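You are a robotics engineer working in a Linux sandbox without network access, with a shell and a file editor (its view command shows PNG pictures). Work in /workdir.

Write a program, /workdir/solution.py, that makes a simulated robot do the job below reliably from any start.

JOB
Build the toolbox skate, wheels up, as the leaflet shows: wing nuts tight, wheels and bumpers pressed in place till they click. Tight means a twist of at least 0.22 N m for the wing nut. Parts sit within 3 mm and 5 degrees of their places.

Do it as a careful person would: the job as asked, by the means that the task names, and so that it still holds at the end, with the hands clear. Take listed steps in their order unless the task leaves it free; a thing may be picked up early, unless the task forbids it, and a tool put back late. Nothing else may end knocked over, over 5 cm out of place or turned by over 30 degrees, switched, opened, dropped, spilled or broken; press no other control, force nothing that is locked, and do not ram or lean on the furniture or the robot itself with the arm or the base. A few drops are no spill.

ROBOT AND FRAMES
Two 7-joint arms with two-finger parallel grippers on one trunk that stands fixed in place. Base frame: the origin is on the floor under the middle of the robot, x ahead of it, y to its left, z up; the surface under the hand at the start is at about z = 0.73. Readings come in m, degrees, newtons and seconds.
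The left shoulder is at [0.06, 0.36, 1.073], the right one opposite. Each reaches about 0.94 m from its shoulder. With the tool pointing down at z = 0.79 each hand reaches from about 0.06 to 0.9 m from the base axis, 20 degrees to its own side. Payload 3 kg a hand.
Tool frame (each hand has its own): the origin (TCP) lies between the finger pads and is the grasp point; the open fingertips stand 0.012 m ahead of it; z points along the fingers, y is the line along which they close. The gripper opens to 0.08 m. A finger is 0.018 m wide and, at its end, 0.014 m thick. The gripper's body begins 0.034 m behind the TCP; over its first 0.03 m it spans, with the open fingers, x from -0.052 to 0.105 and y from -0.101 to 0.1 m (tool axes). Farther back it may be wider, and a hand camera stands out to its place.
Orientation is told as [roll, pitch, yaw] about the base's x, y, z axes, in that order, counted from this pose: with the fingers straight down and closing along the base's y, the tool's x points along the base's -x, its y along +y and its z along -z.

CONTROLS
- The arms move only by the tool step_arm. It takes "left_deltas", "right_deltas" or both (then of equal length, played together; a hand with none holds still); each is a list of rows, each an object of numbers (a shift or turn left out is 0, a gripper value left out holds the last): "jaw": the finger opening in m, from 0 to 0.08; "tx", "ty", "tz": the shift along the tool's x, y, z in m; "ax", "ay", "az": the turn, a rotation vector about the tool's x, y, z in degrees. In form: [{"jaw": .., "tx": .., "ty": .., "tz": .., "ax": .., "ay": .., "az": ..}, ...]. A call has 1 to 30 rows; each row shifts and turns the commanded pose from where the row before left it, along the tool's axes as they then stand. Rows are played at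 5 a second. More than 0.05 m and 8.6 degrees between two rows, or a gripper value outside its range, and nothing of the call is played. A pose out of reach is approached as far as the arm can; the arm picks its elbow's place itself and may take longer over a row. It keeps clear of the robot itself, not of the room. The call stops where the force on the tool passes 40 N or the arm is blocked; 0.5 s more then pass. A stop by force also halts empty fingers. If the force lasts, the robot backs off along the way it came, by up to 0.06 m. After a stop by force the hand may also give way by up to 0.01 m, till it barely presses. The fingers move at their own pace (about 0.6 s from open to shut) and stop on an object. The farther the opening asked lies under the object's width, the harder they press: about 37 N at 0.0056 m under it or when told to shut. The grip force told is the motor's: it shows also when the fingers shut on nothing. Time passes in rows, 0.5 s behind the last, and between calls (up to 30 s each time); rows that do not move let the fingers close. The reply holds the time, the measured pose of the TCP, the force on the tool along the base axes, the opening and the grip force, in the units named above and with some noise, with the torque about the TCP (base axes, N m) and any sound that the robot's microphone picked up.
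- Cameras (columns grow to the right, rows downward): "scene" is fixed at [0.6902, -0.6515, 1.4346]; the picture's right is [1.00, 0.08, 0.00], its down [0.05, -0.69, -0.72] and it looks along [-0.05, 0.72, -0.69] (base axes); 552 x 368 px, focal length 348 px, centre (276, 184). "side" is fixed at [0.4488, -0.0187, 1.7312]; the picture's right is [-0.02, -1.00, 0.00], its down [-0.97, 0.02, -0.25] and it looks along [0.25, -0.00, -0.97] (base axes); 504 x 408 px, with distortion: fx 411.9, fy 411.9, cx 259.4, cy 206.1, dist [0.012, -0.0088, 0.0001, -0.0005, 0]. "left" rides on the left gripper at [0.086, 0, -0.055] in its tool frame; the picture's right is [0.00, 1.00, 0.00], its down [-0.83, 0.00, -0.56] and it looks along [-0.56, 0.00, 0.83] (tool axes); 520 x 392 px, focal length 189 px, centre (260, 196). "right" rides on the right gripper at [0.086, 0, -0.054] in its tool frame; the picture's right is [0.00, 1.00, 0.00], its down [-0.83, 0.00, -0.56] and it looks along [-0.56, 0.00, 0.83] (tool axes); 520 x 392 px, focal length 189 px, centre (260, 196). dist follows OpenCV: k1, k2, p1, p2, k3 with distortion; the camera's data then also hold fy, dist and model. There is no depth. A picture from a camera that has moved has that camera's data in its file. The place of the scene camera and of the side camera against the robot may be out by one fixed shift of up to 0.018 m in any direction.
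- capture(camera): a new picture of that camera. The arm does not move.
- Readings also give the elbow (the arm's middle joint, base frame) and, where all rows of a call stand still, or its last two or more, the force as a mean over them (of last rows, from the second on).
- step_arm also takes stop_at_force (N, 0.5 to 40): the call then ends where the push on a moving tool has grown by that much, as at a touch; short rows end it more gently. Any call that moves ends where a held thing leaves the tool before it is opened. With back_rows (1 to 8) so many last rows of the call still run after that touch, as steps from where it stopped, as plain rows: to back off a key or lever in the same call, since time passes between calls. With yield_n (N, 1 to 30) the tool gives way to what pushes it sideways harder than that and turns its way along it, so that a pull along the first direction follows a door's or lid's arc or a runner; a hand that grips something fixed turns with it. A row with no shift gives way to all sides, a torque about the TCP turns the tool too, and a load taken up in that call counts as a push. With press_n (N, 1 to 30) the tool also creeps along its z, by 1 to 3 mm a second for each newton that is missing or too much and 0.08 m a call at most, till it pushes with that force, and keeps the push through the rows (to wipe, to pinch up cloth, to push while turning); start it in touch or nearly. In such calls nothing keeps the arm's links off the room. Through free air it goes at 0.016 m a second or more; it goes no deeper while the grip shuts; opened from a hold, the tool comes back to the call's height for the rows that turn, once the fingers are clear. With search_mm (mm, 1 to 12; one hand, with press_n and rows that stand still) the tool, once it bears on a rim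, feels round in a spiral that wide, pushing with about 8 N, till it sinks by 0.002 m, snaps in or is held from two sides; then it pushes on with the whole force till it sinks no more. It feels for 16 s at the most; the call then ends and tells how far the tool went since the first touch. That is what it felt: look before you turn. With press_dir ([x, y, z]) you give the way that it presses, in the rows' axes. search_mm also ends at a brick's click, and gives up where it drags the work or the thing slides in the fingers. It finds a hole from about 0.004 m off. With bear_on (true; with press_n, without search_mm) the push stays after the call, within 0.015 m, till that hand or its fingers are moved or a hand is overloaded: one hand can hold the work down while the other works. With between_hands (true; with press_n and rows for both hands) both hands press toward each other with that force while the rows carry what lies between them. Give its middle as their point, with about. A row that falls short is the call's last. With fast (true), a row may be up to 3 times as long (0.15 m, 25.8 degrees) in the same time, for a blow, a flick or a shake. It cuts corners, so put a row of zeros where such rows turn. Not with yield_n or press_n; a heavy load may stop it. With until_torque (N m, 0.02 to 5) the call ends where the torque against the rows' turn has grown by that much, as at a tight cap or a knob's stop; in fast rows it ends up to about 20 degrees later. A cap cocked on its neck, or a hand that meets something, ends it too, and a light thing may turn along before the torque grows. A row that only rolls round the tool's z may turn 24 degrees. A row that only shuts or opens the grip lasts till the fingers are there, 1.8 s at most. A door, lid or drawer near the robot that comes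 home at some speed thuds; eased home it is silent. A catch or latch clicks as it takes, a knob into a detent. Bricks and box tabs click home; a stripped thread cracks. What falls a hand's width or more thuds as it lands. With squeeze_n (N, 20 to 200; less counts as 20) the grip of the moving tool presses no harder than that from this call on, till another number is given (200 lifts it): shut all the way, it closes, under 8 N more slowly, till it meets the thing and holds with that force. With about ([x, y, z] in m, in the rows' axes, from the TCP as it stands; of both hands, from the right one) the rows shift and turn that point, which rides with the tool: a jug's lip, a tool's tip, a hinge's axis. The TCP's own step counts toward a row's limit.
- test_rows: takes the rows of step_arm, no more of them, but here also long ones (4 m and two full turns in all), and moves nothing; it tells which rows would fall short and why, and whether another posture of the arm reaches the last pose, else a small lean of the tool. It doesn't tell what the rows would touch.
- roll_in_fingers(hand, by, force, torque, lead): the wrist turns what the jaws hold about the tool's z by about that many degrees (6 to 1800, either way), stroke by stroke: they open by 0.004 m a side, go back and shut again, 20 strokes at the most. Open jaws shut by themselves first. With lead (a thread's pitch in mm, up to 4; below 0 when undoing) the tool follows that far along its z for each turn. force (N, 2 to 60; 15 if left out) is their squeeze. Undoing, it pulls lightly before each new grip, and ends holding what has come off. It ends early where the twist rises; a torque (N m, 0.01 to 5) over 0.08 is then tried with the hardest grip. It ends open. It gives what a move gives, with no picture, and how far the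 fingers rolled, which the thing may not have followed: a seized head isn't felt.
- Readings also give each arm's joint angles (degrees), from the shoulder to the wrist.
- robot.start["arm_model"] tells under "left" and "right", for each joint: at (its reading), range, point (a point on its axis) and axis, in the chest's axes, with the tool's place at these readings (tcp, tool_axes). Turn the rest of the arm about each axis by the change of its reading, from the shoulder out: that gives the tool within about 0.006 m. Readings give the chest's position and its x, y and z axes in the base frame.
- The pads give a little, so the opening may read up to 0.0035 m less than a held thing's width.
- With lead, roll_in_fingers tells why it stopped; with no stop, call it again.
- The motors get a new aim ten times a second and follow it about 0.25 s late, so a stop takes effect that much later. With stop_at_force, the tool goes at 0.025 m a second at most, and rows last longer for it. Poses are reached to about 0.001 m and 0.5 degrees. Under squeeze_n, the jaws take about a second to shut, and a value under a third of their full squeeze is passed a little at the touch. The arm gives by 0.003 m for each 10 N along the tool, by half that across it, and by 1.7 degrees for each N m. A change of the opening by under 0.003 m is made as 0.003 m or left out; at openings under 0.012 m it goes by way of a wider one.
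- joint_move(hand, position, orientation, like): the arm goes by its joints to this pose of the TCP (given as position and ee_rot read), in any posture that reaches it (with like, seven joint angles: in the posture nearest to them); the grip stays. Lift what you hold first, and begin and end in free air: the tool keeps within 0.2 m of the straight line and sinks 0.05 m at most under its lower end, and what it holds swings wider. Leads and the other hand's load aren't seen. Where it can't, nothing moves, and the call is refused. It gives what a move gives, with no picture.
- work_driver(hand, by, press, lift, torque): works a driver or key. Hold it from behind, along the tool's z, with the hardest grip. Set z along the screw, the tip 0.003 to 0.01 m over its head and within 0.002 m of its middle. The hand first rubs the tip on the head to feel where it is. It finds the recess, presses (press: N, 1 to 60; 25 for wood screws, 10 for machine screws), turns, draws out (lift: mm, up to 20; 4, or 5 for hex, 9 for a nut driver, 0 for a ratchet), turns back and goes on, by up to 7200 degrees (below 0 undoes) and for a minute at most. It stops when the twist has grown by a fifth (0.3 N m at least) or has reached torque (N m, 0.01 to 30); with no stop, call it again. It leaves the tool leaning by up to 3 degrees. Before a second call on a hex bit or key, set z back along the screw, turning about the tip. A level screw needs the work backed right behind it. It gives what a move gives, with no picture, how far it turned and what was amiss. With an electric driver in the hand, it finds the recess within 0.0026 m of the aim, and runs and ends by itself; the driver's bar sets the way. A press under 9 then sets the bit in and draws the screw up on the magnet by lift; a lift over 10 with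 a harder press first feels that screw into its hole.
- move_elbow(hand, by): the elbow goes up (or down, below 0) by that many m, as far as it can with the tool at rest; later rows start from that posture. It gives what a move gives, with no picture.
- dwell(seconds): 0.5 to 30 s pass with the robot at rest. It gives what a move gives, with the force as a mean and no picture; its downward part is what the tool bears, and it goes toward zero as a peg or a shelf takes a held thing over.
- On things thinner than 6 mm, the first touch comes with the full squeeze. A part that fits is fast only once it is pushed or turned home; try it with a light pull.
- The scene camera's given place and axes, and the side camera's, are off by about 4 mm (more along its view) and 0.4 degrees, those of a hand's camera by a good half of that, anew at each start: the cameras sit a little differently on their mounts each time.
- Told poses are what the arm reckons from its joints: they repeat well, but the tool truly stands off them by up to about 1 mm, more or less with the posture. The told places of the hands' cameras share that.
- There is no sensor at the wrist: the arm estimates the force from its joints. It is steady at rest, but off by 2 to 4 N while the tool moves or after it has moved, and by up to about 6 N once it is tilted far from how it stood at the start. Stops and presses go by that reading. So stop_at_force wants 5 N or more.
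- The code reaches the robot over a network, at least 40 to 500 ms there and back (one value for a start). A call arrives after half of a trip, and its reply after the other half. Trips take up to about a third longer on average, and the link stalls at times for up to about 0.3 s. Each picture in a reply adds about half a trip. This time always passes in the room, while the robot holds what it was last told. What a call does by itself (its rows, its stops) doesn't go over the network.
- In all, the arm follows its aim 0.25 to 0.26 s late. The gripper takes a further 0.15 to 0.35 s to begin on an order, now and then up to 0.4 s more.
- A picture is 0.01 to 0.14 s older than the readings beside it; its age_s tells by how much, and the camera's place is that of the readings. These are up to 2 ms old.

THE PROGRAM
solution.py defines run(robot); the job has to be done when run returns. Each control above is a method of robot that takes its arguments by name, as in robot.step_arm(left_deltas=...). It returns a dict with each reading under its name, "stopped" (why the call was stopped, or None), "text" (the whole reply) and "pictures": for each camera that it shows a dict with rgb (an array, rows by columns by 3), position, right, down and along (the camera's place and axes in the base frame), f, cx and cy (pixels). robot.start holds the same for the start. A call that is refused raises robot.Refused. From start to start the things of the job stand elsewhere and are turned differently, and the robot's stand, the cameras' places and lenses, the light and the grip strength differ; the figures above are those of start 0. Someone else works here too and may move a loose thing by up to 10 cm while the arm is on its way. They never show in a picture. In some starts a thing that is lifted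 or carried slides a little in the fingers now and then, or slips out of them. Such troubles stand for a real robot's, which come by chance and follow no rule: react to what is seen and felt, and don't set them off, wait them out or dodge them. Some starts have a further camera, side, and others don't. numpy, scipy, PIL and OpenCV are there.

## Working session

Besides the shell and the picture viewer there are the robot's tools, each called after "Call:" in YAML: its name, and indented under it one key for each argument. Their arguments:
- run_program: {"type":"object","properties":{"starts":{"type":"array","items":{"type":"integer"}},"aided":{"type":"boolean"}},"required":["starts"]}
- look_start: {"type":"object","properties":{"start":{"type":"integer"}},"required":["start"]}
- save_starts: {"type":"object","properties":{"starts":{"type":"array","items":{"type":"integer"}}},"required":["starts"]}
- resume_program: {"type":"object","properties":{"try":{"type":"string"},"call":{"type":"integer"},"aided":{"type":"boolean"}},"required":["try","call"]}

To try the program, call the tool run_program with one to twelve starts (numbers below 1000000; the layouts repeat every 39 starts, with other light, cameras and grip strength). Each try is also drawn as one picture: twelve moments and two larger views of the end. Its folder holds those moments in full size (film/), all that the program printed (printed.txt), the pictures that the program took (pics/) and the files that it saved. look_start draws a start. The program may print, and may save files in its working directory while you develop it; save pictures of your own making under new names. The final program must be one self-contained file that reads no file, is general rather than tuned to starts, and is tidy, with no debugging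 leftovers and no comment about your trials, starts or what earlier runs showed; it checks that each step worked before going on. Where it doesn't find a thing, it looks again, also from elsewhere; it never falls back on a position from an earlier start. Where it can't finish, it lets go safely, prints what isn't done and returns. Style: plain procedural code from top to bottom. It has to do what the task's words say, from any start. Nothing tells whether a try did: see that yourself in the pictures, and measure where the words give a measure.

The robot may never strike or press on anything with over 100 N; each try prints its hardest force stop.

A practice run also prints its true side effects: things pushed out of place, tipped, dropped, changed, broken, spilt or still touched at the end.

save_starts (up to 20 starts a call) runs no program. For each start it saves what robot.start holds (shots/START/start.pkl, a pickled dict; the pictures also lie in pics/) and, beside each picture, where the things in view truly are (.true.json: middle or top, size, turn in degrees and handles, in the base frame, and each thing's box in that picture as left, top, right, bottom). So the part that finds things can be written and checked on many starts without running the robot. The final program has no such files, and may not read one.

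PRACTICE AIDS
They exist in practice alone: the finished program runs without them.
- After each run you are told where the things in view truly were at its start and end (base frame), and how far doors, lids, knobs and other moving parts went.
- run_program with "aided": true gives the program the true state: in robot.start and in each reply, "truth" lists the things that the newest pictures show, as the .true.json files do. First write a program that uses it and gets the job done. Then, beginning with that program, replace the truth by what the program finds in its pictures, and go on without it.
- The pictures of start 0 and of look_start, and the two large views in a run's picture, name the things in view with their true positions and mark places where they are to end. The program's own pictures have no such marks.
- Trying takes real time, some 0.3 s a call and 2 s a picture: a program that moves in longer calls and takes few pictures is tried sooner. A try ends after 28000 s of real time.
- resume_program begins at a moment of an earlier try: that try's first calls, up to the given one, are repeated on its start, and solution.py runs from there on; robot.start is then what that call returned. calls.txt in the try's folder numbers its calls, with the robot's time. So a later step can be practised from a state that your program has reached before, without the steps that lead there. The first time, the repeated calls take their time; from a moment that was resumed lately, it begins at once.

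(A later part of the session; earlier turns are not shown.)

```bash
cd /workdir; cat src/d_room.py src/e_move.py src/f_plan.py
```

```text
# ---------------------------------------------------------------- reach and clearance

UPPER_ARM, FOREARM, FOREARM_BEND = 0.3266, 0.3928, np.radians(12.1)
WRIST_BACK, WRIST_ASIDE, LINK_RADIUS = 0.207, 0.088, 0.058
FULL_STRETCH = 0.716

# The hand's body as boxes in the tool frame (mm): palm, side box, camera in three steps, its rod, flange.
BODY = [((-21, 21), (-102, 102), (-100, -34)), ((-52, -21), (-18, 18), (-82, -43)),
        ((74, 91), (-15, 15), (-76, -44)), ((91, 100), (-15, 15), (-78, -52)), ((100, 109), (-15, 15), (-78, -61)),
        ((21, 90), (-8, 8), (-90, -58)), ((-62, 62), (-62, 62), (-160, -105))]


def posture(hand, poses):
    """For tool poses, with the elbow up: the arm's stretch, its last three joint angles, points on its links."""
    shoulder = state["shoulder"][hand]
    z = poses[:, :3, 2]
    back = poses[:, :3, 3] - WRIST_BACK * z
    forearm = unit(back - shoulder)
    for _ in range(6):
        outward = unit(forearm - z * (forearm * z).sum(1, keepdims=True))
        wrist = back - WRIST_ASIDE * outward
        stretch = norm(wrist - shoulder, axis=1)
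        line = unit(wrist - shoulder)
        across = unit(np.cross((0, 0, 1), line))
        cosine = (stretch ** 2 + FOREARM ** 2 - UPPER_ARM ** 2) / (2 * stretch * FOREARM)
        dip = (np.arccos(np.clip(cosine, -1, 1)) + FOREARM_BEND)[:, None]
        forearm = line * np.cos(dip) + np.cross(across, line) * np.sin(dip)
    hinge = np.cross(outward, z)
    roll = np.arctan2((np.cross(across, hinge) * forearm).sum(1), (across * hinge).sum(1))
    bend = np.arccos(np.clip((forearm * z).sum(1), -1, 1))
    spin = np.arctan2(-(poses[:, :3, 1] * outward).sum(1), -(poses[:, :3, 0] * outward).sum(1))
    spin = np.degrees(spin) * state["spin sense"][hand]
    lowest = np.mean(state["spin range"][hand]) - 180
    links = np.stack([back, wrist, wrist + 0.07 * hinge, wrist - 0.07 * hinge, wrist - 0.12 * forearm,
                      wrist - 0.24 * forearm], 1)
    return stretch, np.degrees(roll), np.degrees(bend), (spin - lowest) % 360 + lowest, links


def strain(hand, poses):
    """What these tool poses cost the arm; infinite where it can't take them."""
    stretch, roll, bend, spin, _ = posture(hand, poses)
    low, high = state["spin range"][hand]
    spare = np.minimum(spin - low, high - spin)
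    able = (stretch < FULL_STRETCH) & (stretch > 0.27) & (abs(roll) < 115) & (bend > 14) & (bend < 170) & (spare > 7)
    cost = ((np.maximum(stretch - 0.68, 0) / 0.02) ** 2 + np.maximum(abs(roll) - 45, 0) / 40 + np.maximum(30 - bend, 0) / 15
            + np.maximum(25 - spare, 0) / 15)
    return np.where(able, cost, np.inf)


def things_about(without=None):
    things = [(name, state[name]) for name in ("deck", "tray", "leaflet") if state[name] is not None]
    return things + mounted_parts() + [(part["kind"], part["pose"]) for part in state["loose"] if part is not without]


def make_room(things):
    """What the hands must keep off: a map of heights, and points on the things' edges."""
    heights = np.where(state["clutter"], TABLE + 35 * MM, TABLE).astype(np.float32)
    rim = state["clutter"] & (cv2.erode(state["clutter"].astype(np.uint8), disc(1)) == 0)
    points = [np.c_[GRID[rim], heights[rim]][::2]]
    for kind, pose in things:
        samples = SHAPES[kind]["samples"]
        placed = apply(pose, samples[:, :3])
        points.append(placed[np.unique(np.rint(placed / (4 * MM)), axis=0, return_index=True)[1]])
        for corners, planes in zip(solids_at(kind, pose), SHAPES[kind]["planes"]):
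            planes = planes @ inv(pose)
            (i, j), (k, m) = cell_of(corners.min(0)), cell_of(corners.max(0)) + 1
            rise = np.where(abs(planes[:, 2]) < 1e-6, 1e-6, planes[:, 2])
            level = -(GRID[i:k, j:m] @ planes[:, :2].T + planes[:, 3]) / rise
            top, bottom = np.where(rise > 0, level, np.inf).min(2), np.where(rise < 0, level, -np.inf).max(2)
            heights[i:k, j:m] = np.maximum(heights[i:k, j:m], np.where(top >= bottom, top, 0))
    return dict(heights=heights, points=np.vstack(points).astype(np.float32))


def cell_of(points):
    return np.clip(np.rint((points[..., :2] - GRID[0, 0]) / CELL).astype(int), 0, np.array(GRID.shape[:2]) - 1)


def height_over(room, points):
    cells = cell_of(points)
    return points[..., 2] - room["heights"][cells[..., 0], cells[..., 1]]


def box_gaps(boxes, points):
    """The least distance of the points from each box; below zero inside."""
    outside = abs(points[:, None] - boxes.mean(2)) - np.diff(boxes)[..., 0] / 2
    return (norm(np.maximum(outside, 0), axis=2) + np.minimum(outside.max(2), 0)).min(0, initial=1)


def hand_boxes(opening, held=None):
    """The hand as boxes in the tool frame (m): four for the fingers, then its body and what it holds."""
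    half = opening / 2 / MM
    fingers = [((-x, x), sorted((k * half, k * (half + thick))), z) for k in (1, -1)
               for x, thick, z in ((9, 14, (-9, 12)), (12, 24, (-34, -9)))]
    boxes = np.array(fingers + BODY) * MM
    if held is not None:
        corners = apply(inv(held["grip"]), SHAPES[held["kind"]]["corners"])
        boxes = np.vstack([boxes, [np.c_[corners.min(0), corners.max(0)]]])
    return boxes


def clearance(hand, poses, boxes, room):
    """The room left round hand and arm at each tool pose (m), less what their outline may be off by."""
    corners = np.array([box(*sides) for sides in boxes])
    links = posture(hand, poses)[4]
    gaps = []
    for pose, centres in zip(poses, links):
        near = room["points"][norm(room["points"] - pose[:3, 3], axis=1) < 0.22]
        beside = box_gaps(boxes, apply(inv(pose), near))
        above = height_over(room, apply(pose, corners)).min(1)
        arm = min(norm(room["points"][::3, None] - centres, axis=2).min(), height_over(room, centres).min())
        gaps.append(min(beside[:4].min(), 5 * above[:4].min(), beside[4:].min() - 2 * MM, above[4:].min() - 2 * MM,
                        arm - LINK_RADIUS - 5 * MM))
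    return np.array(gaps)


# ---------------------------------------------------------------- moving

def tool(hand):
    return frame(state["reply"][hand + "_position"], *state["reply"][hand + "_ee_rot"]) @ DOWN


def opening_of(hand):
    return state["reply"][hand + "_gripper_width"]


def play(hand, rows, **options):
    """Plays rows; tells why they were stopped, if they were."""
    for first in range(0, len(rows), 30):
        state["reply"] = state["robot"].step_arm(**{hand + "_deltas": rows[first:first + 30]}, **options)
        state["heard"] += str(state["reply"].get("heard") or "")
        if state["reply"]["stopped"]:
            return state["reply"]["stopped"]
    return None


def rows_along(poses):
    rows = []
    for here, there in zip(poses, poses[1:]):
        step = inv(here) @ there
        values = np.r_[step[:3, 3], Rotation.from_matrix(step[:3, :3]).as_rotvec(degrees=True)]
        rows.append(dict(zip(("tx", "ty", "tz", "ax", "ay", "az"), map(float, values))))
    return rows


def straight(start, goal, step=0.04):
    """Poses from start to goal, both included."""
    turn = Rotation.from_matrix(start[:3, :3].T @ goal[:3, :3]).as_rotvec()
    n = int(np.ceil(max(distance(start, goal) / step, angle(start, goal) / 8, 1)))
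    return [shifted(start @ twist(np.r_[0, 0, 0, turn * i / n]), (goal - start)[:3, 3] * i / n) for i in range(n + 1)]


def move(hand, goal, step=0.04, **options):
    return play(hand, rows_along(straight(tool(hand), goal, step)), **options)


def settle(hand, goal, within=0.4 * MM):
    """Brings the tool to a near pose in free air as exactly as the arm can."""
    for _ in range(3):
        if distance(tool(hand), goal) < within and angle(tool(hand), goal) < 0.4:
            break
        if play(hand, rows_along(straight(tool(hand), goal)) + [{}]):
            raise Failed("the arm was stopped")
    if distance(tool(hand), goal) > 3 * MM or angle(tool(hand), goal) > 2:
        raise Failed("the arm fell short")


def set_jaws(hand, opening, **options):
    play(hand, [{"jaw": float(np.clip(opening, 0, 0.08))}], **options)


def leaning(z):
    """The smallest turn that takes straight down into the direction z."""
    axis = np.cross((0, 0, -1), z)
    return twist(np.r_[0, 0, 0, unit(axis) * np.arctan2(norm(axis), -z[2])])


def crossing(hand, start, goal, bow, extra_turn):
    """Poses of a way between two poses, bowed toward the shoulder; lean and spin change evenly."""
    spins = [inv(leaning(pose[:3, 2])) @ pose @ inv(DOWN) for pose in (start, goal)]
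    first, last = (np.degrees(np.arctan2(spin[1, 0], spin[0, 0])) for spin in spins)
    turn = (last - first + 180) % 360 - 180
    turn -= extra_turn * np.sign(turn)
    inward = unit((state["shoulder"][hand] - (start + goal)[:3, 3] / 2) * (1, 1, 0))
    lean = np.degrees(np.arccos(np.clip(start[:3, 2] @ goal[:3, 2], -1, 1)))
    n = int(np.ceil(max(np.hypot(distance(start, goal), np.pi * bow) / 0.04, np.hypot(turn, 1.1 * lean) / 7.5, 1)))
    poses = []
    for s in np.linspace(0, 1, n + 1):
        between = start + s * (goal - start)
        pose = leaning(unit(between[:3, 2])) @ frame(yaw=first + s * turn) @ DOWN
        poses.append(shifted(pose, between[:3, 3] + bow * np.sin(np.pi * s) * inward))
    return np.array(poses)


def plan_way(hand, start, goal, boxes, room):
    """The lowest free way from pose to pose: up, across and down."""
    low = min(start[2, 3], goal[2, 3])
    spin_low, spin_high = state["spin range"][hand]
    ways = sorted(((lift, bow) for lift in (0, 0.015, 0.03, 0.05, 0.08, 0.12, 0.17) for bow in (0, 0.06, -0.07, 0.14)),
                  key=lambda way: way[0] + abs(way[1]))
    for needed in (12 * MM, 4 * MM):
        for lift, bow in ways:
            ends = [raised(pose, max(low + lift - pose[2, 3], 0)) for pose in (start, goal)]
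            for extra_turn in (0, 360):
                poses = crossing(hand, *ends, bow, extra_turn)
                stretch, roll, bend, spin, _ = posture(hand, poses)
                limit = max(FULL_STRETCH, stretch[0], stretch[-1]) + 1 * MM
                if (abs(np.diff(spin)).max() > 60 or stretch.max() > limit or stretch.min() < 0.235
                        or spin[1:].min() < spin_low or spin[1:].max() > spin_high
                        or bend[1:].min() < 10 or abs(roll[1:]).max() > 130):
                    continue
                if all(clearance(hand, pose[None], boxes, room)[0] > needed for pose in poses):
                    return straight(start, ends[0]), list(poses), straight(ends[1], goal)
    raise Failed("no free way")


def travel(hand, goal, opening=None):
    """Takes the hand, and what it holds, to a pose in free air. The other hand makes room first."""
    other = HANDS[hand == "left"]
    if goal is not state["rest"][hand] and distance(tool(other), state["rest"][other]) > 0.05:
        travel(other, state["rest"][other])
    held = state["held"] if state["held"] and state["held"]["hand"] == hand else None
    boxes = hand_boxes(max(opening_of(hand), opening or 0), held)
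    rows = []
    for leg in plan_way(hand, tool(hand), goal, boxes, make_room(things_about())):
        if distance(leg[0], leg[-1]) > 0.1 * MM or len(leg) > 2 or angle(leg[0], leg[-1]) > 0.1:
            rows += rows_along(leg) + [{}]
    if opening is not None:
        rows += [{}] * max(5 - len(rows), 0)
        rows[min(2, len(rows) - 5)]["jaw"] = float(opening)
    stopped = play(hand, rows)
    if stopped:
        raise Failed("stopped on the way: " + str(stopped))
    if distance(tool(hand), goal) > 0.03 or angle(tool(hand), goal) > 8:
        raise Failed("the arm fell short")


def look(hand):
    picture = state["robot"].capture(camera=hand)["pictures"][hand]
    view = make_view(picture, hand, opening_of(hand))
    if hand in state["table colour"]:
        add_colours(view)
    return view


# ---------------------------------------------------------------- looking round

def lookouts(hand):
    """Tool poses that show the deck and this hand's side of the table from four sides."""
    side = 1 if hand == "left" else -1
    spots = [(-0.07, 0.20, 0.23, 18, 0), (0.12, 0.2, 0.19, -14, -10), (-0.03, 0.16, 0.17, 0, -85),
             (-0.12, 0.08, 0.20, 0, -185)]
    centre = np.r_[state["deck"][:2, 3], TABLE]
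    poses = []
    for x, y, z, pitch, yaw in spots:
        pose = frame(centre + (x, side * y, z), pitch=pitch, yaw=side * yaw) @ DOWN
        inward = unit((state["shoulder"][hand] - pose[:3, 3]) * (1, 1, 0))
        steps = np.array([shifted(pose, inward * 0.02 * i) for i in range(10)])
        poses.append(steps[np.argmin(strain(hand, steps) + np.arange(10) * 0.01)])
    return poses


def look_from(hand, poses):
    views = []
    for pose in poses:
        try:
            travel(hand, pose, 0.08)
        except Failed:
            continue
        views.append(look(hand))
    return views


def begin(robot):
    start, model = robot.start, robot.start["arm_model"]
    state.clear()
    state.update({
        "robot": robot, "reply": start, "heard": "", "held": None, "loose": [], "calibrated": set(),
        "deck": None, "tray": None, "leaflet": None, "clutter": np.zeros(GRID.shape[:2], bool), "table colour": {},
        "mounted": {kind: [] for kind in KINDS}, "mount error": {hand: np.eye(4) for hand in HANDS},
        "shoulder": {hand: np.add(model[hand]["point"][0], start["chest position"]) for hand in HANDS},
        "spin range": {hand: model[hand]["range"][6] for hand in HANDS},
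        "spin sense": {hand: np.sign(model[hand]["axis"][6][2]) for hand in HANDS},
        "rest": {hand: frame((0.42, side * 0.66, 0.98), yaw=side * 10) @ DOWN for hand, side in zip(HANDS, (1, -1))},
    })
    state["mount"] = {hand: inv(tool(hand)) @ told_camera(start["pictures"][hand]) for hand in HANDS}
    return [make_view(start["pictures"][hand], hand, opening_of(hand)) for hand in HANDS]


def survey(first_views):
    """Finds the deck, corrects both cameras on it, and finds everything else. Tells whether there is a deck."""
    state["deck"] = find_deck(first_views)
    for hand in HANDS:
        if state["deck"] is None:
            side = 1 if hand == "left" else -1
            first_views += look_from(hand, [frame((0.5, side * y, 1.02), pitch=10) @ DOWN for y in (0.3, 0.05)])
            state["deck"] = find_deck(first_views)
    if state["deck"] is None:
        return False
    views = []
    for hand in HANDS[::-1]:
        own = [view for view in first_views if view["hand"] == hand] + look_from(hand, lookouts(hand))
        calibrate(own)
        learn_table_colour(own)
        views += own
    for view in views:
        add_colours(view)
    map_table(views)
    state["tray"] = find_tray(views)
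    state["leaflet"] = find_leaflet(views)
    for kind in ("fork", "wheel", "bumper", "wing nut"):
        list_parts(kind, views)
    map_clutter()
    return True


# ---------------------------------------------------------------- choosing grips

def grip(centre, width, tilt, closing=0, back=0, mounts=True):
    """The tool's pose on a part: closing along its y, or turned from there, and tilted about that line."""
    pose = frame(np.array(centre) * MM, pitch=tilt, yaw=closing) @ DOWN @ frame((0, 0, -back * MM))
    return dict(pose=pose, width=width * MM, mounts=mounts)


def low_grip(width, tilt, closing=0, mounts=True):
    """A grip with the fingertips just over the part's foot."""
    lowest = 12 * np.cos(np.radians(tilt)) + 9 * abs(np.sin(np.radians(tilt)))
    return grip((0, 0, lowest + 2.5), width, tilt, closing, mounts=mounts)


TILTS = (0, 8, -8, 16, -16, 24, -24, 32, -32, 40, -40, 48, -48)
GRIPS = {
    "fork": [grip((0, 0, 20), 36, tilt, closing, 4, abs(tilt) < 35) for closing in (0, 180) for tilt in TILTS]
    + [grip((0, 16.4 * side, 20), 36, tilt, closing, 4, False) for side in (1, -1) for closing in (90, -90)
       for tilt in TILTS if tilt * closing * side >= 0],
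    "wing nut": [low_grip(17, tilt, 0, tilt == 0) for tilt in TILTS] + [low_grip(35, tilt, 90, False) for tilt in TILTS],
    "wheel": [dict(pose=frame((22.5 * MM, 0, 0), roll=90, yaw=-90), width=23 * MM, mounts=True)]
    + [grip((0, 0, 0), 50, tilt, 0, 3, abs(tilt) > 75) for tilt in TILTS + (53, -53, 58, -58, 68, -68, 80, -80, 90)],
    "bumper": [low_grip(34, tilt, 0, abs(tilt) < 35) for tilt in TILTS],
}

# The turns under which a part looks the same.
SPINS = np.array([frame(yaw=yaw) for yaw in range(0, 360, 15)])
SYMMETRIES = {"fork": SPINS[:1], "wing nut": SPINS[::12], "bumper": SPINS,
              "wheel": np.vstack([SPINS, frame(roll=180) @ SPINS])}


def backed(pose, by):
    """The tool's pose on its way in: higher, with the pads staying in their planes."""
    return shifted(pose, unit((0, 0, 1) - pose[:3, 1] * pose[2, 1]) * by)


def squared(kind, pose):
    """The same part with its frame chosen, and small errors removed, so that the jaws can close level."""
    if kind not in ("wheel", "bumper"):
        return pose
    axis = pose[:3, 2] * (np.sign(pose[2, 2] + 1e-9) if kind == "wheel" else 1)
    tilt = np.degrees(np.arccos(np.clip(axis[2], -1, 1)))
    tilt = next((level for level in (0, 90, 180) if abs(tilt - level) < 5), tilt)
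    return frame(pose[:3, 3], pitch=tilt, yaw=np.degrees(np.arctan2(axis[1], axis[0])) if tilt % 180 else 0)


def grip_options(hand, kind, pose, room, among=None, mounting=False):
    """For each grip that the hand can have on a part at this pose: (cost, tool pose, jaw opening)."""
    turned = pose @ (SPINS if mounting and kind == "wing nut" else SYMMETRIES[kind])
    spin_now = state["reply"][hand + "_joint angles"][6]
    options = {}
    for number, choice in enumerate(GRIPS[kind]):
        if (among is not None and number not in among) or (mounting and not choice["mounts"]):
            continue
        poses = turned @ choice["pose"]
        poses = poses[(poses[:, 2, 2] < -0.5) & (abs(poses[:, 2, 1]) < 0.35)]
        if not len(poses):
            continue
        tilt, spin = np.degrees(np.arccos(np.clip(-poses[:, 2, 2], -1, 1))), posture(hand, poses)[3]
        costs = strain(hand, poses) + tilt / (20 if mounting else 30) + 8 * abs(poses[:, 2, 1]) + abs(spin - spin_now) / 400
        if mounting and kind == "wing nut":
            costs += strain(hand, poses @ frame(yaw=215)) + np.where(spin_after(hand, spin, 225), 0, np.inf)
        for i in np.argsort(costs):
            if costs[i] >= options.get(number, (np.inf,))[0]:
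                break
            for spare, extra in ((12 * MM, 0), (7 * MM, 0.7)):
                way_in = [backed(poses[i], back) for back in ((0, 0.015, 0.03) if abs(poses[i, 2, 1]) > 0.05 else (0,))]
                gap = clearance(hand, np.array(way_in), hand_boxes(choice["width"] + spare), room).min()
                cost = costs[i] + extra + max(5 * MM - gap, 0) / (2.5 * MM)
                if gap > 0.5 * MM and cost < options.get(number, (np.inf,))[0]:
                    options[number] = (cost, poses[i], choice["width"] + spare)
                if gap > 3 * MM or gap < -3 * MM:
                    break
    return options


def spin_after(hand, spin, turn):
    """Whether the last joint can go on from there by a clockwise turn of the tool."""
    low, high = state["spin range"][hand]
    spin = spin - turn * state["spin sense"][hand]
    return (spin > low) & (spin < high)


def free_spots(kind, without):
    """Places on the bare table, the roomiest and handiest first."""
    taken = make_room(things_about(without))["heights"] > TABLE + 1 * MM
    free = cv2.distanceTransform((state["table"] & ~taken).astype(np.uint8), cv2.DIST_L2, 5) * CELL
    handy = norm((GRID - (state["deck"][0, 3] - 0.16, state["deck"][1, 3] / 2)) * (1, 0.6), axis=2)
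    merit = (1 + np.minimum(free, 0.11) - 0.25 * handy) * (free > (0.07 if kind == "fork" else 0.05))
    return peaks(merit, 14, 55, 0.5)


def set_downs(kind):
    """The ways to set a part down, the most useful first."""
    if kind == "wheel":
        return [(resting(kind, pitch=90), range(0, 180, 30)), (resting(kind), [0])]
    return [(resting(kind), {"fork": range(0, 360, 45), "wing nut": range(0, 180, 45), "bumper": [0]}[kind])]


def plan_set_down(part, hand, takes, mounts):
    """Where to set a part down with one of the grips in takes, so that it is best taken again."""
    kind = part["kind"]
    room = make_room(things_about(part))
    spots = free_spots(kind, part)
    best = None
    for rank, (rest, yaws) in enumerate(set_downs(kind)):
        for order, (x, y) in enumerate(spots):
            if best and best["cost"] < 20 * rank + 0.25 * order + 3:
                break
            for yaw in yaws:
                pose = frame((x, y, 0), yaw=yaw) @ rest
                puts = grip_options(hand, kind, pose, room, takes)
                if not puts:
                    continue
                number = min(puts, key=lambda n: puts[n][0] + takes[n][0])
                cost = 20 * rank + 0.25 * order + puts[number][0] + takes[number][0]
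                if best and cost > best["cost"]:
                    continue
                cost += onward_cost(kind, pose, room, mounts) if rank == 0 else upending_cost(kind, pose, room)
                if not best or cost < best["cost"]:
                    best = dict(cost=cost, part=part, hand=hand, grip=number, take=takes[number], put=puts[number],
                                place=None, target=pose)
    return best


def onward_cost(kind, pose, room, mounts):
    """What it costs to take a part from here and mount it."""
    costs = [15]
    for hand in HANDS:
        places = [options for (own, _), options in mounts.items() if own == hand]
        takes = grip_options(hand, kind, pose, room, {number for options in places for number in options})
        costs += [takes[n][0] + options[n][0] for options in places for n in options if n in takes]
    return min(costs)


def upending_cost(kind, pose, room):
    """What it costs to take a part from here with a grip tilted enough to turn it over."""
    steep = [n for n, choice in enumerate(GRIPS[kind]) if 0.55 < abs(choice["pose"][2, 2]) < 0.65]
    return min([15] + [option[0] for hand in HANDS for option in grip_options(hand, kind, pose, room, steep).values()])


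def mount_options(kind):
    room = make_room(things_about())
    return {(hand, place): grip_options(hand, kind, state["deck"] @ PLACES[kind][place], room, mounting=True)
            for hand in HANDS for place in range(4) if place not in state["mounted"][kind]}


def plan_among(parts, mounts):
    """The best errand with one of these parts: straight to a place, or else to a better spot on the table."""
    direct, indirect = [], []
    for part in parts:
        room = make_room(things_about(part))
        for hand in HANDS:
            takes = grip_options(hand, part["kind"], squared(part["kind"], part["pose"]), room)
            extra = (3 * part["failures"] + 20 * max(0.4 - part["score"], 0)
                     + 0.5 * (distance(tool(hand), state["rest"][hand]) < 0.05))
            if takes:
                indirect.append((min(option[0] for option in takes.values()) + extra, extra, part, hand, takes))
            for (own, place), puts in mounts.items():
                sole = not mounts[HANDS[hand == "left"], place]
                direct += [dict(cost=takes[n][0] + puts[n][0] + extra - 1.5 * sole, part=part, hand=hand, grip=n,
                                take=takes[n], put=puts[n], place=place) for n in puts if own == hand and n in takes]
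    best = min(direct, key=lambda plan: plan["cost"], default=None)
    for least, extra, part, hand, takes in sorted(indirect, key=lambda item: item[0])[:3]:
        if not best or best["cost"] > least + 5:
            plan = plan_set_down(part, hand, takes, mounts)
            if plan and (not best or plan["cost"] + extra + 3 < best["cost"]):
                best = dict(plan, cost=plan["cost"] + extra + 3)
    return best


def plan_next(kind):
    """The next errand for a kind. Far parts come first, while the arms can still reach low over the deck."""
    mounts = mount_options(kind)
    parts = [part for part in state["loose"] if part["kind"] == kind]
    far = [part for part in parts if part["failures"] == 0
           and all(norm((part["pose"][:3, 3] - state["shoulder"][hand])[:2]) > 0.81 for hand in HANDS)]
    return plan_among(far, mounts) or plan_among(parts, mounts)
```

```bash
cd /workdir; cat src/g_handle.py src/h_run.py; cat w/logger.py w/tail.py w/build.sh w/dev.py w/sub.py
```

```text
# ---------------------------------------------------------------- taking and setting down

def note(*words):
    pass


def nearby(point, without=None, within=0.25):
    """The parts near a point, which may hide what lies behind them."""
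    parts = [thing for thing in things_about(without) if thing[0] in KINDS]
    return [(kind, pose) for kind, pose in parts if norm(middle_of(kind, pose) - point) < within]


def in_front(view, kind, pose, without=None):
    """A copy of the view without the parts that stand between the camera and this one."""
    eye, middle = camera(view)[:3, 3], middle_of(kind, pose)
    return hiding(view, [(other, at) for other, at in nearby(middle, without)
                         if 0.015 < norm(middle_of(other, at) - middle)
                         and norm(middle_of(other, at) - eye) < norm(middle - eye)])


def refind(part, view):
    """Fits a loose part afresh in a near view. Tells whether it is still about where it was."""
    kind, pose = part["kind"], part["pose"]
    view = in_front(view, kind, pose, part)
    spread = (4, 4, 0.7, 4, 4, 4) if kind == "wheel" else (4, 4, 0.3, 0.3, 0.3, 6)
    pivot = frame(middle_of(kind, pose))
    turned = [pivot @ frame(yaw=yaw) @ inv(pivot) @ pose for yaw in ([0] if kind == "bumper" else range(-12, 13, 4))]
    score, pose = best_fit(kind, turned, [view], 8, 1, spread, 2)
    note("refind", kind, score, (middle_of(kind, pose) - middle_of(kind, part["pose"])) / MM, angle(pose, part["pose"]))
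    if score < 0.42:
        return False
    part.update(pose=pose, score=score)
    return True


def holding(hand, width):
    """Whether the jaws press on a thing of about this width."""
    return width - 7 * MM < opening_of(hand) < width + 4 * MM and state["reply"][hand + "_finger_force"] > 1.5


def take(plan):
    """Hovers over the part, looks at it once more, and grips it."""
    hand, part, (_, pose, opening) = plan["hand"], plan["part"], plan["take"]
    kind, choice = part["kind"], GRIPS[part["kind"]][plan["grip"]]
    travel(hand, backed(pose, 0.05), opening)
    play(hand, [{}])
    if not refind(part, look(hand)):
        raise Failed(f"the {kind} is not where it was seen")
    room = make_room(things_about(part))
    poses = squared(kind, part["pose"]) @ SYMMETRIES[kind] @ choice["pose"]
    poses = poses[(angle(poses, pose) < 25) & (abs(poses[:, 2, 1]) < 0.38)]
    poses = poses[np.argsort(angle(poses, pose) + 30 * abs(poses[:, 2, 1]))]
    poses = poses[(clearance(hand, poses, hand_boxes(opening), room) > -0.5 * MM) & (posture(hand, poses)[0] < FULL_STRETCH + 1 * MM)]
    if not len(poses):
        return False
    pose = poses[0]
    settle(hand, backed(pose, 0.045), 1.2 * MM)
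    if move(hand, pose, 0.005, stop_at_force=10) and distance(tool(hand), pose) > 2 * MM:
        raise Failed(f"the fingers met something over the {kind}")
    settle(hand, pose, 0.7 * MM)
    on_part = inv(part["pose"]) @ tool(hand)
    set_jaws(hand, SOFT_GRIP if kind == "bumper" else 0)
    note("grip", kind, opening_of(hand), state["reply"][hand + "_finger_force"])
    if not holding(hand, choice["width"]):
        set_jaws(hand, opening)
        raise Failed(f"the jaws missed the {kind}")
    nominal = inv(squared(kind, part["pose"])) @ pose
    in_hand = inv(inv(squared(kind, part["pose"])) @ part["pose"] @ on_part)
    in_hand[1, 3] = inv(nominal)[1, 3]
    state["loose"] = [other for other in state["loose"] if other is not part]
    state["held"] = dict(hand=hand, kind=kind, width=choice["width"], opening=opening, part=part, number=plan["grip"],
                         grip=nominal @ frame(inv(nominal)[:3, 3] - in_hand[:3, 3]))
    return True


def measure_grip(view):
    """Measures how the held part sits in the fingers, since it may have slid."""
    held = state["held"]
    kind, at = held["kind"], view["tool"]
    expected = at @ inv(held["grip"])
    if not holding(held["hand"], held["width"]):
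        raise Failed(f"the {kind} has left the fingers")
    roll = 12 if kind == "wing nut" else 0.3
    pose = fit(kind, expected, [view], (2, 1, 0.5, 0.3, 0.7, roll), (5, 4, 3, 2, 1.5), at)
    score = support(kind, pose, [view])
    tilted = [at @ frame(pitch=pitch) @ inv(held["grip"]) for pitch in range(-24, 25, 6)]
    slid = [fit(kind, start, [view], (3, 1, 3, 0.3, 6, roll), (5, 4, 3, 2, 1.5), at)
            for start in [pose] + match(kind, tilted, [view], 12, 1, at[:3, ::2][:, :2].T)[:3]]
    other_score, other = max(((support(kind, other, [view]), other) for other in slid), key=lambda item: item[0])
    show = lambda p: np.r_[(inv(at) @ p - inv(at) @ expected)[:3, 3] / MM, Rotation.from_matrix(
        (inv(at) @ p @ inv(expected) @ at)[:3, :3]).as_rotvec(degrees=True)]
    note("in hand", kind, score, show(pose), other_score, show(other))
    if other_score > score + 0.06:
        score, pose = other_score, other
    if score > 0.35:
        held["grip"] = inv(pose) @ at
    return score > 0.35


def aligned(kind, target, near):
    """The tool pose, nearest to a planned one, that brings the held part to the target."""
    grip_pose = state["held"]["grip"]
    if kind == "fork":
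        return target @ grip_pose
    flips = [np.eye(4), frame(roll=180)] if kind == "wheel" else [np.eye(4)]
    poses = np.array([target @ flip @ frame(yaw=yaw) for flip in flips for yaw in np.arange(0, 360, 0.5)]) @ grip_pose
    return poses[angle(poses, near).argmin()]


def let_go(hand):
    opening = state["held"]["opening"]
    state["held"] = None
    set_jaws(hand, opening)


def lower(hand, goal, beyond, force, step=1 * MM):
    """Goes down toward a pose, and a little beyond, till it bears. Tells how far over the pose it then is."""
    move(hand, raised(goal, -beyond), step, stop_at_force=force)
    if state["held"] and not holding(hand, state["held"]["width"]):
        raise Failed("the part has left the fingers")
    return tool(hand)[2, 3] - goal[2, 3]


def set_down(plan):
    hand, held = plan["hand"], state["held"]
    kind, target = held["kind"], plan["target"]
    travel(hand, raised(aligned(kind, target, plan["put"][1]), 0.025))
    play(hand, [{}])
    measure_grip(look(hand))
    goal = aligned(kind, target, plan["put"][1])
    settle(hand, raised(goal, 5 * MM), 1 * MM)
    over = lower(hand, goal, 5 * MM, 5, 0.6 * MM)
    note("set down", kind, over / MM)
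    held["part"].update(pose=target)
    state["loose"].append(held["part"])
    held["opening"] = plan["put"][2]
    let_go(hand)


# ---------------------------------------------------------------- mounting

SOFT_GRIP = 32.3 * MM
THREAD_PITCH = 1.25 * MM
ENTRY = {"fork": 13.5 * MM, "wing nut": 10 * MM, "wheel": 12.5 * MM, "bumper": 12.3 * MM}


def deck_seen(view):
    """The deck as it lies against this hand here; the arm's own small errors change with its posture."""
    things = nearby(view["tool"][:3, 3], within=0.4)
    if state["held"]:
        things.append((state["held"]["kind"], view["tool"] @ inv(state["held"]["grip"])))
    view = hiding(view, things)
    deck = fit("deck", state["deck"], [view], (2, 2, 0.4, 0.05, 0.05, 0.2))
    if edge_support(view, "deck", deck)[0] < 0.35:
        deck = best_fit("deck", [state["deck"] @ frame(yaw=yaw) for yaw in range(-6, 7, 2)], [view], 20, 2,
                        (4, 4, 0.4, 0.05, 0.05, 2), 2, False)[1]
        deck = state["deck"] = deck if edge_support(view, "deck", deck)[0] > 0.5 else state["deck"]
    note("deck", edge_support(view, "deck", deck), (inv(state["deck"]) @ deck)[:3, 3] / MM)
    return deck


def aim(plan):
    """Hovers over the place and sights part and deck. Gives the tool's pose with the part seated."""
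    hand, kind = plan["hand"], state["held"]["kind"]
    hover = 0.04 if kind == "wheel" else ENTRY[kind] + 0.012
    goal = aligned(kind, state["deck"] @ PLACES[kind][plan["place"]], plan["put"][1])
    if distance(tool(hand), goal) > hover + 0.01:
        travel(hand, raised(goal, hover))
    for _ in range(3):
        settle(hand, raised(goal, hover), 1 * MM)
        view = look(hand)
        measure_grip(view)
        before, goal = goal, aligned(kind, deck_seen(view) @ PLACES[kind][plan["place"]], plan["put"][1])
        room = make_room(things_about())
        if clearance(hand, goal[None], hand_boxes(state["held"]["width"]), room)[0] < -2.5 * MM:
            return None
        if distance(before, goal) < 2.5 * MM and angle(before, goal) < 3:
            break
    settle(hand, raised(goal, hover if kind == "wheel" else ENTRY[kind] + 4 * MM))
    return goal


def feel_in(hand, goal, force=10):
    """Feels round for the hole from where the part bears. Gives the goal as that has shifted it."""
    down = tool(hand)[2, :3] * -1
    play(hand, [{}], press_n=force, search_mm=3, press_dir=[float(value) for value in down])
    note("search", (tool(hand) - goal)[:3, 3] / MM, state["reply"]["text"][-200:])
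    return shifted(goal, (tool(hand) - goal)[:3, 3] * (1, 1, 0))


def seat_fork(hand, goal):
    over = lower(hand, goal, 4 * MM, 9, 2 * MM)
    note("fork over", over / MM)
    for _ in range(2):
        if over > 2 * MM:
            goal = feel_in(hand, goal)
            over = tool(hand)[2, 3] - goal[2, 3]
    return over < 2 * MM


def press_home(hand, goal):
    """Pushes a wheel or a bumper over its catch. Tells whether it clicked or sits at its depth."""
    state["heard"] = ""
    for force in (22, 31):
        over = lower(hand, goal, 18 * MM, force, 1.5 * MM)
        note("press", force, over / MM, state["heard"], state["reply"][hand + "_force"])
        if state["heard"]:
            break
    return bool(state["heard"]) or over < 0.5 * MM


def seat_wheel(hand, goal):
    over = lower(hand, goal, 0, 8, 3 * MM)
    note("wheel over", over / MM)
    if over > 8 * MM:
        return False
    return press_home(hand, goal)


def seat_bumper(hand, goal):
    over = lower(hand, goal, 0, 11, 1.5 * MM)
    note("bumper over", over / MM)
    if over > 7 * MM:
        goal = feel_in(hand, goal, 12)
        if tool(hand)[2, 3] - goal[2, 3] > 7 * MM:
            return False
    set_jaws(hand, 0)
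    return press_home(hand, goal)


def turned_about(pose, centre, degrees):
    """The pose turned clockwise, as seen from above, about a vertical line."""
    return frame(centre, yaw=-degrees) @ frame(-centre) @ pose


def start_thread(hand, goal):
    """Sets the nut on its stud and gives it half a turn. Tells whether a light pull then finds it caught."""
    over = lower(hand, goal, -5 * MM, 6)
    note("nut over", over / MM)
    if over > 9.3 * MM:
        feel_in(hand, goal, 8)
    start = tool(hand)
    stud = (start @ inv(state["held"]["grip"]))[:3, 3]
    stopped = play(hand, rows_along([turned_about(start, stud, a) for a in np.linspace(0, 200, 25)]), press_n=6)
    low = tool(hand)
    note("nut turned", stopped, (low[2, 3] - goal[2, 3]) / MM, state["reply"][hand + "_force"])
    pulled = move(hand, raised(low, 8 * MM), 1 * MM, stop_at_force=13)
    rise = tool(hand)[2, 3] - low[2, 3]
    note("nut pulled", pulled, rise / MM, state["reply"][hand + "_force"])
    if pulled and rise < 4 * MM:
        return (start[:3, 3] + (stud - start[:3, 3]) * (1, 1, 0)) * (1, 1, 0) + (0, 0, goal[2, 3]), low
    return None


def twist_felt(hand):
    return state["reply"][hand + "_torque"][2]


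def tighten(hand, centre, turned):
    """Runs a started nut down in half turns. Tells the twist that it finally resisted with (N m)."""
    yaw = np.degrees(np.arctan2(-turned[1, 0], -turned[0, 0]))
    height = min(turned[2, 3] - centre[2] + 0.5 * MM, 8 * MM)
    for stroke in range(22):
        note("stroke", stroke, height / MM, twist_felt(hand), opening_of(hand))
        play(hand, [{"jaw": 0.043}] + [{"az": -22.5}] * 8)
        yaw += 180
        height = max(height - THREAD_PITCH / 2, 0.7 * MM)
        pose = frame(centre + (0, 0, height), yaw=yaw) @ DOWN
        pace = 22.5 if height > 1.9 * MM else 12
        rows = rows_along(straight(tool(hand), pose)) + [{"jaw": 0}]
        play(hand, rows)
        if not holding(hand, 17 * MM):
            return 0
        rest = twist_felt(hand)
        stopped = play(hand, [{"az": pace}] * round(180 / pace), until_torque=0.35)
        yaw -= 180
        if stopped:
            for _ in range(6):
                play(hand, [{}] * 3)
                note("tight", twist_felt(hand) - rest, stopped)
                if twist_felt(hand) - rest > 0.45:
                    return twist_felt(hand) - rest
                play(hand, [{"az": 3}] * 3)
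            yaw = np.degrees(np.arctan2(-tool(hand)[1, 0], -tool(hand)[0, 0]))
            if not spin_after(hand, state["reply"][hand + "_joint angles"][6], -185):
                play(hand, [{"jaw": 0.043}] + [{"az": 22.5}] * 8)
                yaw -= 180
    return 0


def seat_nut(hand, goal):
    caught = start_thread(hand, goal)
    if not caught:
        return False
    state["held"]["opening"] = 0.043
    twist_held = tighten(hand, *caught)
    state["twist"] = twist_held
    return True


def mount(plan):
    """Brings the held part to its place, seats it, lets go and checks it in a picture."""
    hand, kind, part = plan["hand"], state["held"]["kind"], state["held"]["part"]
    seat = {"fork": seat_fork, "wing nut": seat_nut, "wheel": seat_wheel, "bumper": seat_bumper}[kind]
    for attempt in range(3):
        goal = aim(plan)
        if goal is None:
            break
        if seat(hand, goal):
            pose = tool(hand) @ inv(state["held"]["grip"])
            state["held"]["opening"] = max(plan["put"][2], 0.043 * (kind == "wing nut"))
            let_go(hand)
            state["mounted"][kind].append(plan["place"])
            move(hand, raised(tool(hand), 0.045))
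            play(hand, [{}])
            check_seat(kind, plan["place"], pose, look(hand))
            return
        move(hand, raised(goal, 0.03))
    part["failures"] += 1
    raise Failed(f"the {kind} did not go in")


def check_seat(kind, place, felt, view):
    target = deck_seen(view) @ PLACES[kind][place]
    if kind == "wing nut":
        target = target @ frame(yaw=np.degrees(np.arctan2(felt[1, 0], felt[0, 0])))
    view = in_front(view, kind, target)
    pose = fit(kind, target, [view], (1.5, 1.5, 2, 2, 2, 15 if kind == "wing nut" else 2))
    note("seat", kind, support(kind, pose, [view], False), (pose - target)[:3, 3] / MM, angle(pose, target))


# ---------------------------------------------------------------- the job

def look_again(kind):
    """Looks over the table for a kind's loose parts."""
    views = []
    for hand in sorted(HANDS, key=lambda hand: distance(tool(hand), state["rest"][hand]) < 0.05):
        views += look_from(hand, lookouts(hand)[:2])
    list_parts(kind, views)


def recover(kind):
    """After a failed step: gets the hands free and finds the parts again."""
    held = state["held"]
    if held and holding(held["hand"], held["width"]):
        hand = held["hand"]
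        takes = {held["number"]: (0, None, None)}
        plan = plan_set_down(held["part"], hand, takes, mount_options(held["kind"]))
        set_down(plan)
    elif held:
        let_go(held["hand"])
    look_again(kind)


def run(robot):
    if not survey(begin(robot)):
        print("Not done: the deck was not found.")
        return
    for kind in KINDS:
        for _ in range(24):
            if len(state["mounted"][kind]) == 4:
                break
            try:
                plan = plan_next(kind)
                if plan is None:
                    raise Failed(f"no {kind} in reach")
                note("PLAN", kind, plan["hand"], plan["place"], plan["grip"], plan["cost"], plan["part"]["pose"][:3, 3])
                if take(plan):
                    set_down(plan) if plan["place"] is None else mount(plan)
            except Failed as trouble:
                note("FAILED", trouble)
                recover(kind)
    for hand in HANDS:
        travel(hand, state["rest"][hand])


import pickle as _pk, zlib as _zl
class Logged:
    def __init__(s, robot):
        s.r = robot; s.start = robot.start; s.Refused = robot.Refused; s.n = 0; s.f = open('log.pkl', 'wb')
        s.put('start', {}, robot.start)
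    def put(s, name, k, r):
        r = dict(r); r.pop('text', None) if name == 'capture' else None
        r['pictures'] = {c: dict(p, rgb=cv2.imencode('.png', p['rgb'])[1]) for c, p in (r.get('pictures') or {}).items() if c in HANDS}
        _pk.dump((s.n, name, k, r), s.f); s.f.flush()
    def note(s, what):
        _pk.dump((s.n, 'note', _zl.compress(_pk.dumps(what)), {}), s.f); s.f.flush()
    def __getattr__(s, name):
        def f(**k):
            r = getattr(s.r, name)(**k); s.n += 1; s.put(name, k, r); return r
        return f


def note(*words):
    def f(w):
        if isinstance(w, (float, np.floating)): return '%.2f' % w
        if isinstance(w, (np.ndarray, tuple, list)) and len(w) and isinstance(w[0], (float, np.floating)):
            return '[' + ' '.join(('%.3f' if abs(np.array(w)).max() < 1 and words[0] == 'PLAN' else '%.1f') % x for x in w) + ']'
        return str(w).replace('\n', ' ')[:70]
    print('%d %.0fs' % (state['robot'].n, state['reply']['time_s']), *map(f, words), file=state['robot'].txt, flush=True)
    if words[0] == 'PLAN':
        state['robot'].note({k: v for k, v in state.items() if k not in ('robot', 'reply', 'bare')})


_run = run
def run(robot):
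    robot = Logged(robot); robot.txt = open('notes.txt', 'w')
    _run(robot)
    print({k: len(v) for k, v in state['mounted'].items()})
#!/bin/bash
# build.sh tail-files...
cd /workdir; cat src/[a-y]_*.py > solution.py
for f in "$@"; do cat $f >> solution.py; done
python3 -m py_compile solution.py && wc -l solution.py
import glob,pickle,json,time,sys,os
os.environ['OMP_NUM_THREADS']='1';os.environ['OPENBLAS_NUM_THREADS']='1'
exec(''.join(open(f).read() for f in sorted(glob.glob('/workdir/src/[a-y]_*.py'))))
cv2.setNumThreads(1)
np.set_printoptions(suppress=True,linewidth=170,precision=4)
NAME={'fork':'wheel fork','wing nut':'wing nut','wheel':'skate wheel','bumper':'corner bumper'}
def tool_of(r,h): return frame(r[h+"_position"],*r[h+"_ee_rot"])@DOWN
def init(d):
    state.clear();state.update({'mount':{h:inv(tool_of(d,h))@told_camera(d['pictures'][h]) for h in HANDS},'mount error':{h:np.eye(4) for h in HANDS},'calibrated':set(),'table colour':{},'mounted':{k:[] for k in KINDS},'leaflet':None,'tray':None})
def truth(s):
    out=[]
    for f in glob.glob(f'/workdir/shots/{s%39}/pics/*.true.json'):
        for t in json.load(open(f))['things']:
            if not any(o['centre']==t['centre'] for o in out): out.append(t)
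    return out
def yaw_of(p): return np.degrees(np.arctan2(p[1,0],p[0,0]))
def draw(view,rgb,things,sc=2):
    im=cv2.resize(rgb,None,fx=sc,fy=sc,interpolation=cv2.INTER_CUBIC)
    m=cv2.resize(view['clear'].astype(np.uint8),None,fx=sc,fy=sc,interpolation=0);im[cv2.Canny(m*255,50,100)>0]=(255,0,255)
    for k,p in things:
        for a in (outline(view,k,p)[1]+.5)*sc-.5:
            if abs(a).max()<1e4: cv2.circle(im,(int(round(a[0])),int(round(a[1]))),1 if sc>2 else 0,(0,255,0) if k!='bumper' else (0,0,255),-1)
    return im
def sheet(ims,cols,f='m.png'):
    ims=list(ims)
    while len(ims)%cols: ims.append(ims[0]*0)
    cv2.imwrite('/workdir/w/'+f,np.vstack([np.hstack(ims[i:i+cols]) for i in range(0,len(ims),cols)])[...,::-1])
class FakeRobot:
    def __init__(s,d): s.start=d
def shot(s): return pickle.load(open(f'/workdir/shots/{s}/start.pkl','rb'))
def readlog(d):
    out=[];f=open(f'/workdir/runs/{d}/log.pkl','rb')
    while True:
        try: e=pickle.load(f)
        except Exception: break
        for p in e[3].get('pictures',{}).values(): p['rgb']=cv2.imdecode(p['rgb'],1)
        out.append(e)
    return out
def survey_views(d,n=8):
    L=readlog(d);vs=begin(FakeRobot(L[0][3]))
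    for v in vs: v['rgb']=L[0][3]['pictures'][v['hand']]['rgb']
    state['deck']=find_deck(vs)
    for e in [e for e in L if e[1]=='capture'][:n]:
        h=e[2]['camera'];vs.append(make_view(e[3]['pictures'][h],h,.08));vs[-1]['rgb']=e[3]['pictures'][h]['rgb']
    for h in HANDS[::-1]:
        own=[v for v in vs if v['hand']==h];calibrate(own);learn_table_colour(own)
    for v in vs: add_colours(v)
    return vs,L
def compare(k,parts,tr):
    T=[t for t in tr if t['name']==NAME[k]];o=[]
    for sc,P in parts:
        m=middle_of(k,P);t=min(T,key=lambda t:norm(m-t['centre']));e=(m-t['centre'])*1000
        a={'fork':(yaw_of(P)-t['yaw']-90+180)%360-180,'wing nut':(yaw_of(P)-t['yaw']+90)%180-90,'bumper':0,'wheel':np.degrees(np.arccos(abs(P[2,2])))-abs(90-t['tilt'])}[k]
        o.append('%.2f'%sc+('(%.0f %.0f %.0f %.0f°)'%(*e,a) if norm(e)<15 else '[x %.2f %.2f]'%tuple(m[:2])))
    return ' '.join(o)
def sub(f,a,b,n=1):
    f='/workdir/src/'+f;s=open(f).read();assert s.count(a)>=1,(f,a);assert n!=1 or s.count(a)==1,('many',f,a);open(f,'w').write(s.replace(a,b))
def fn(f,name,new):
    import re
    f='/workdir/src/'+f;s=open(f).read();i=s.index('def '+name+'(');m=re.search(r'\n\n\n(?=\S)',s[i:]);j=i+m.start() if m else len(s.rstrip('\n'))
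    open(f,'w').write(s[:i]+new.strip('\n')+s[j:])
```

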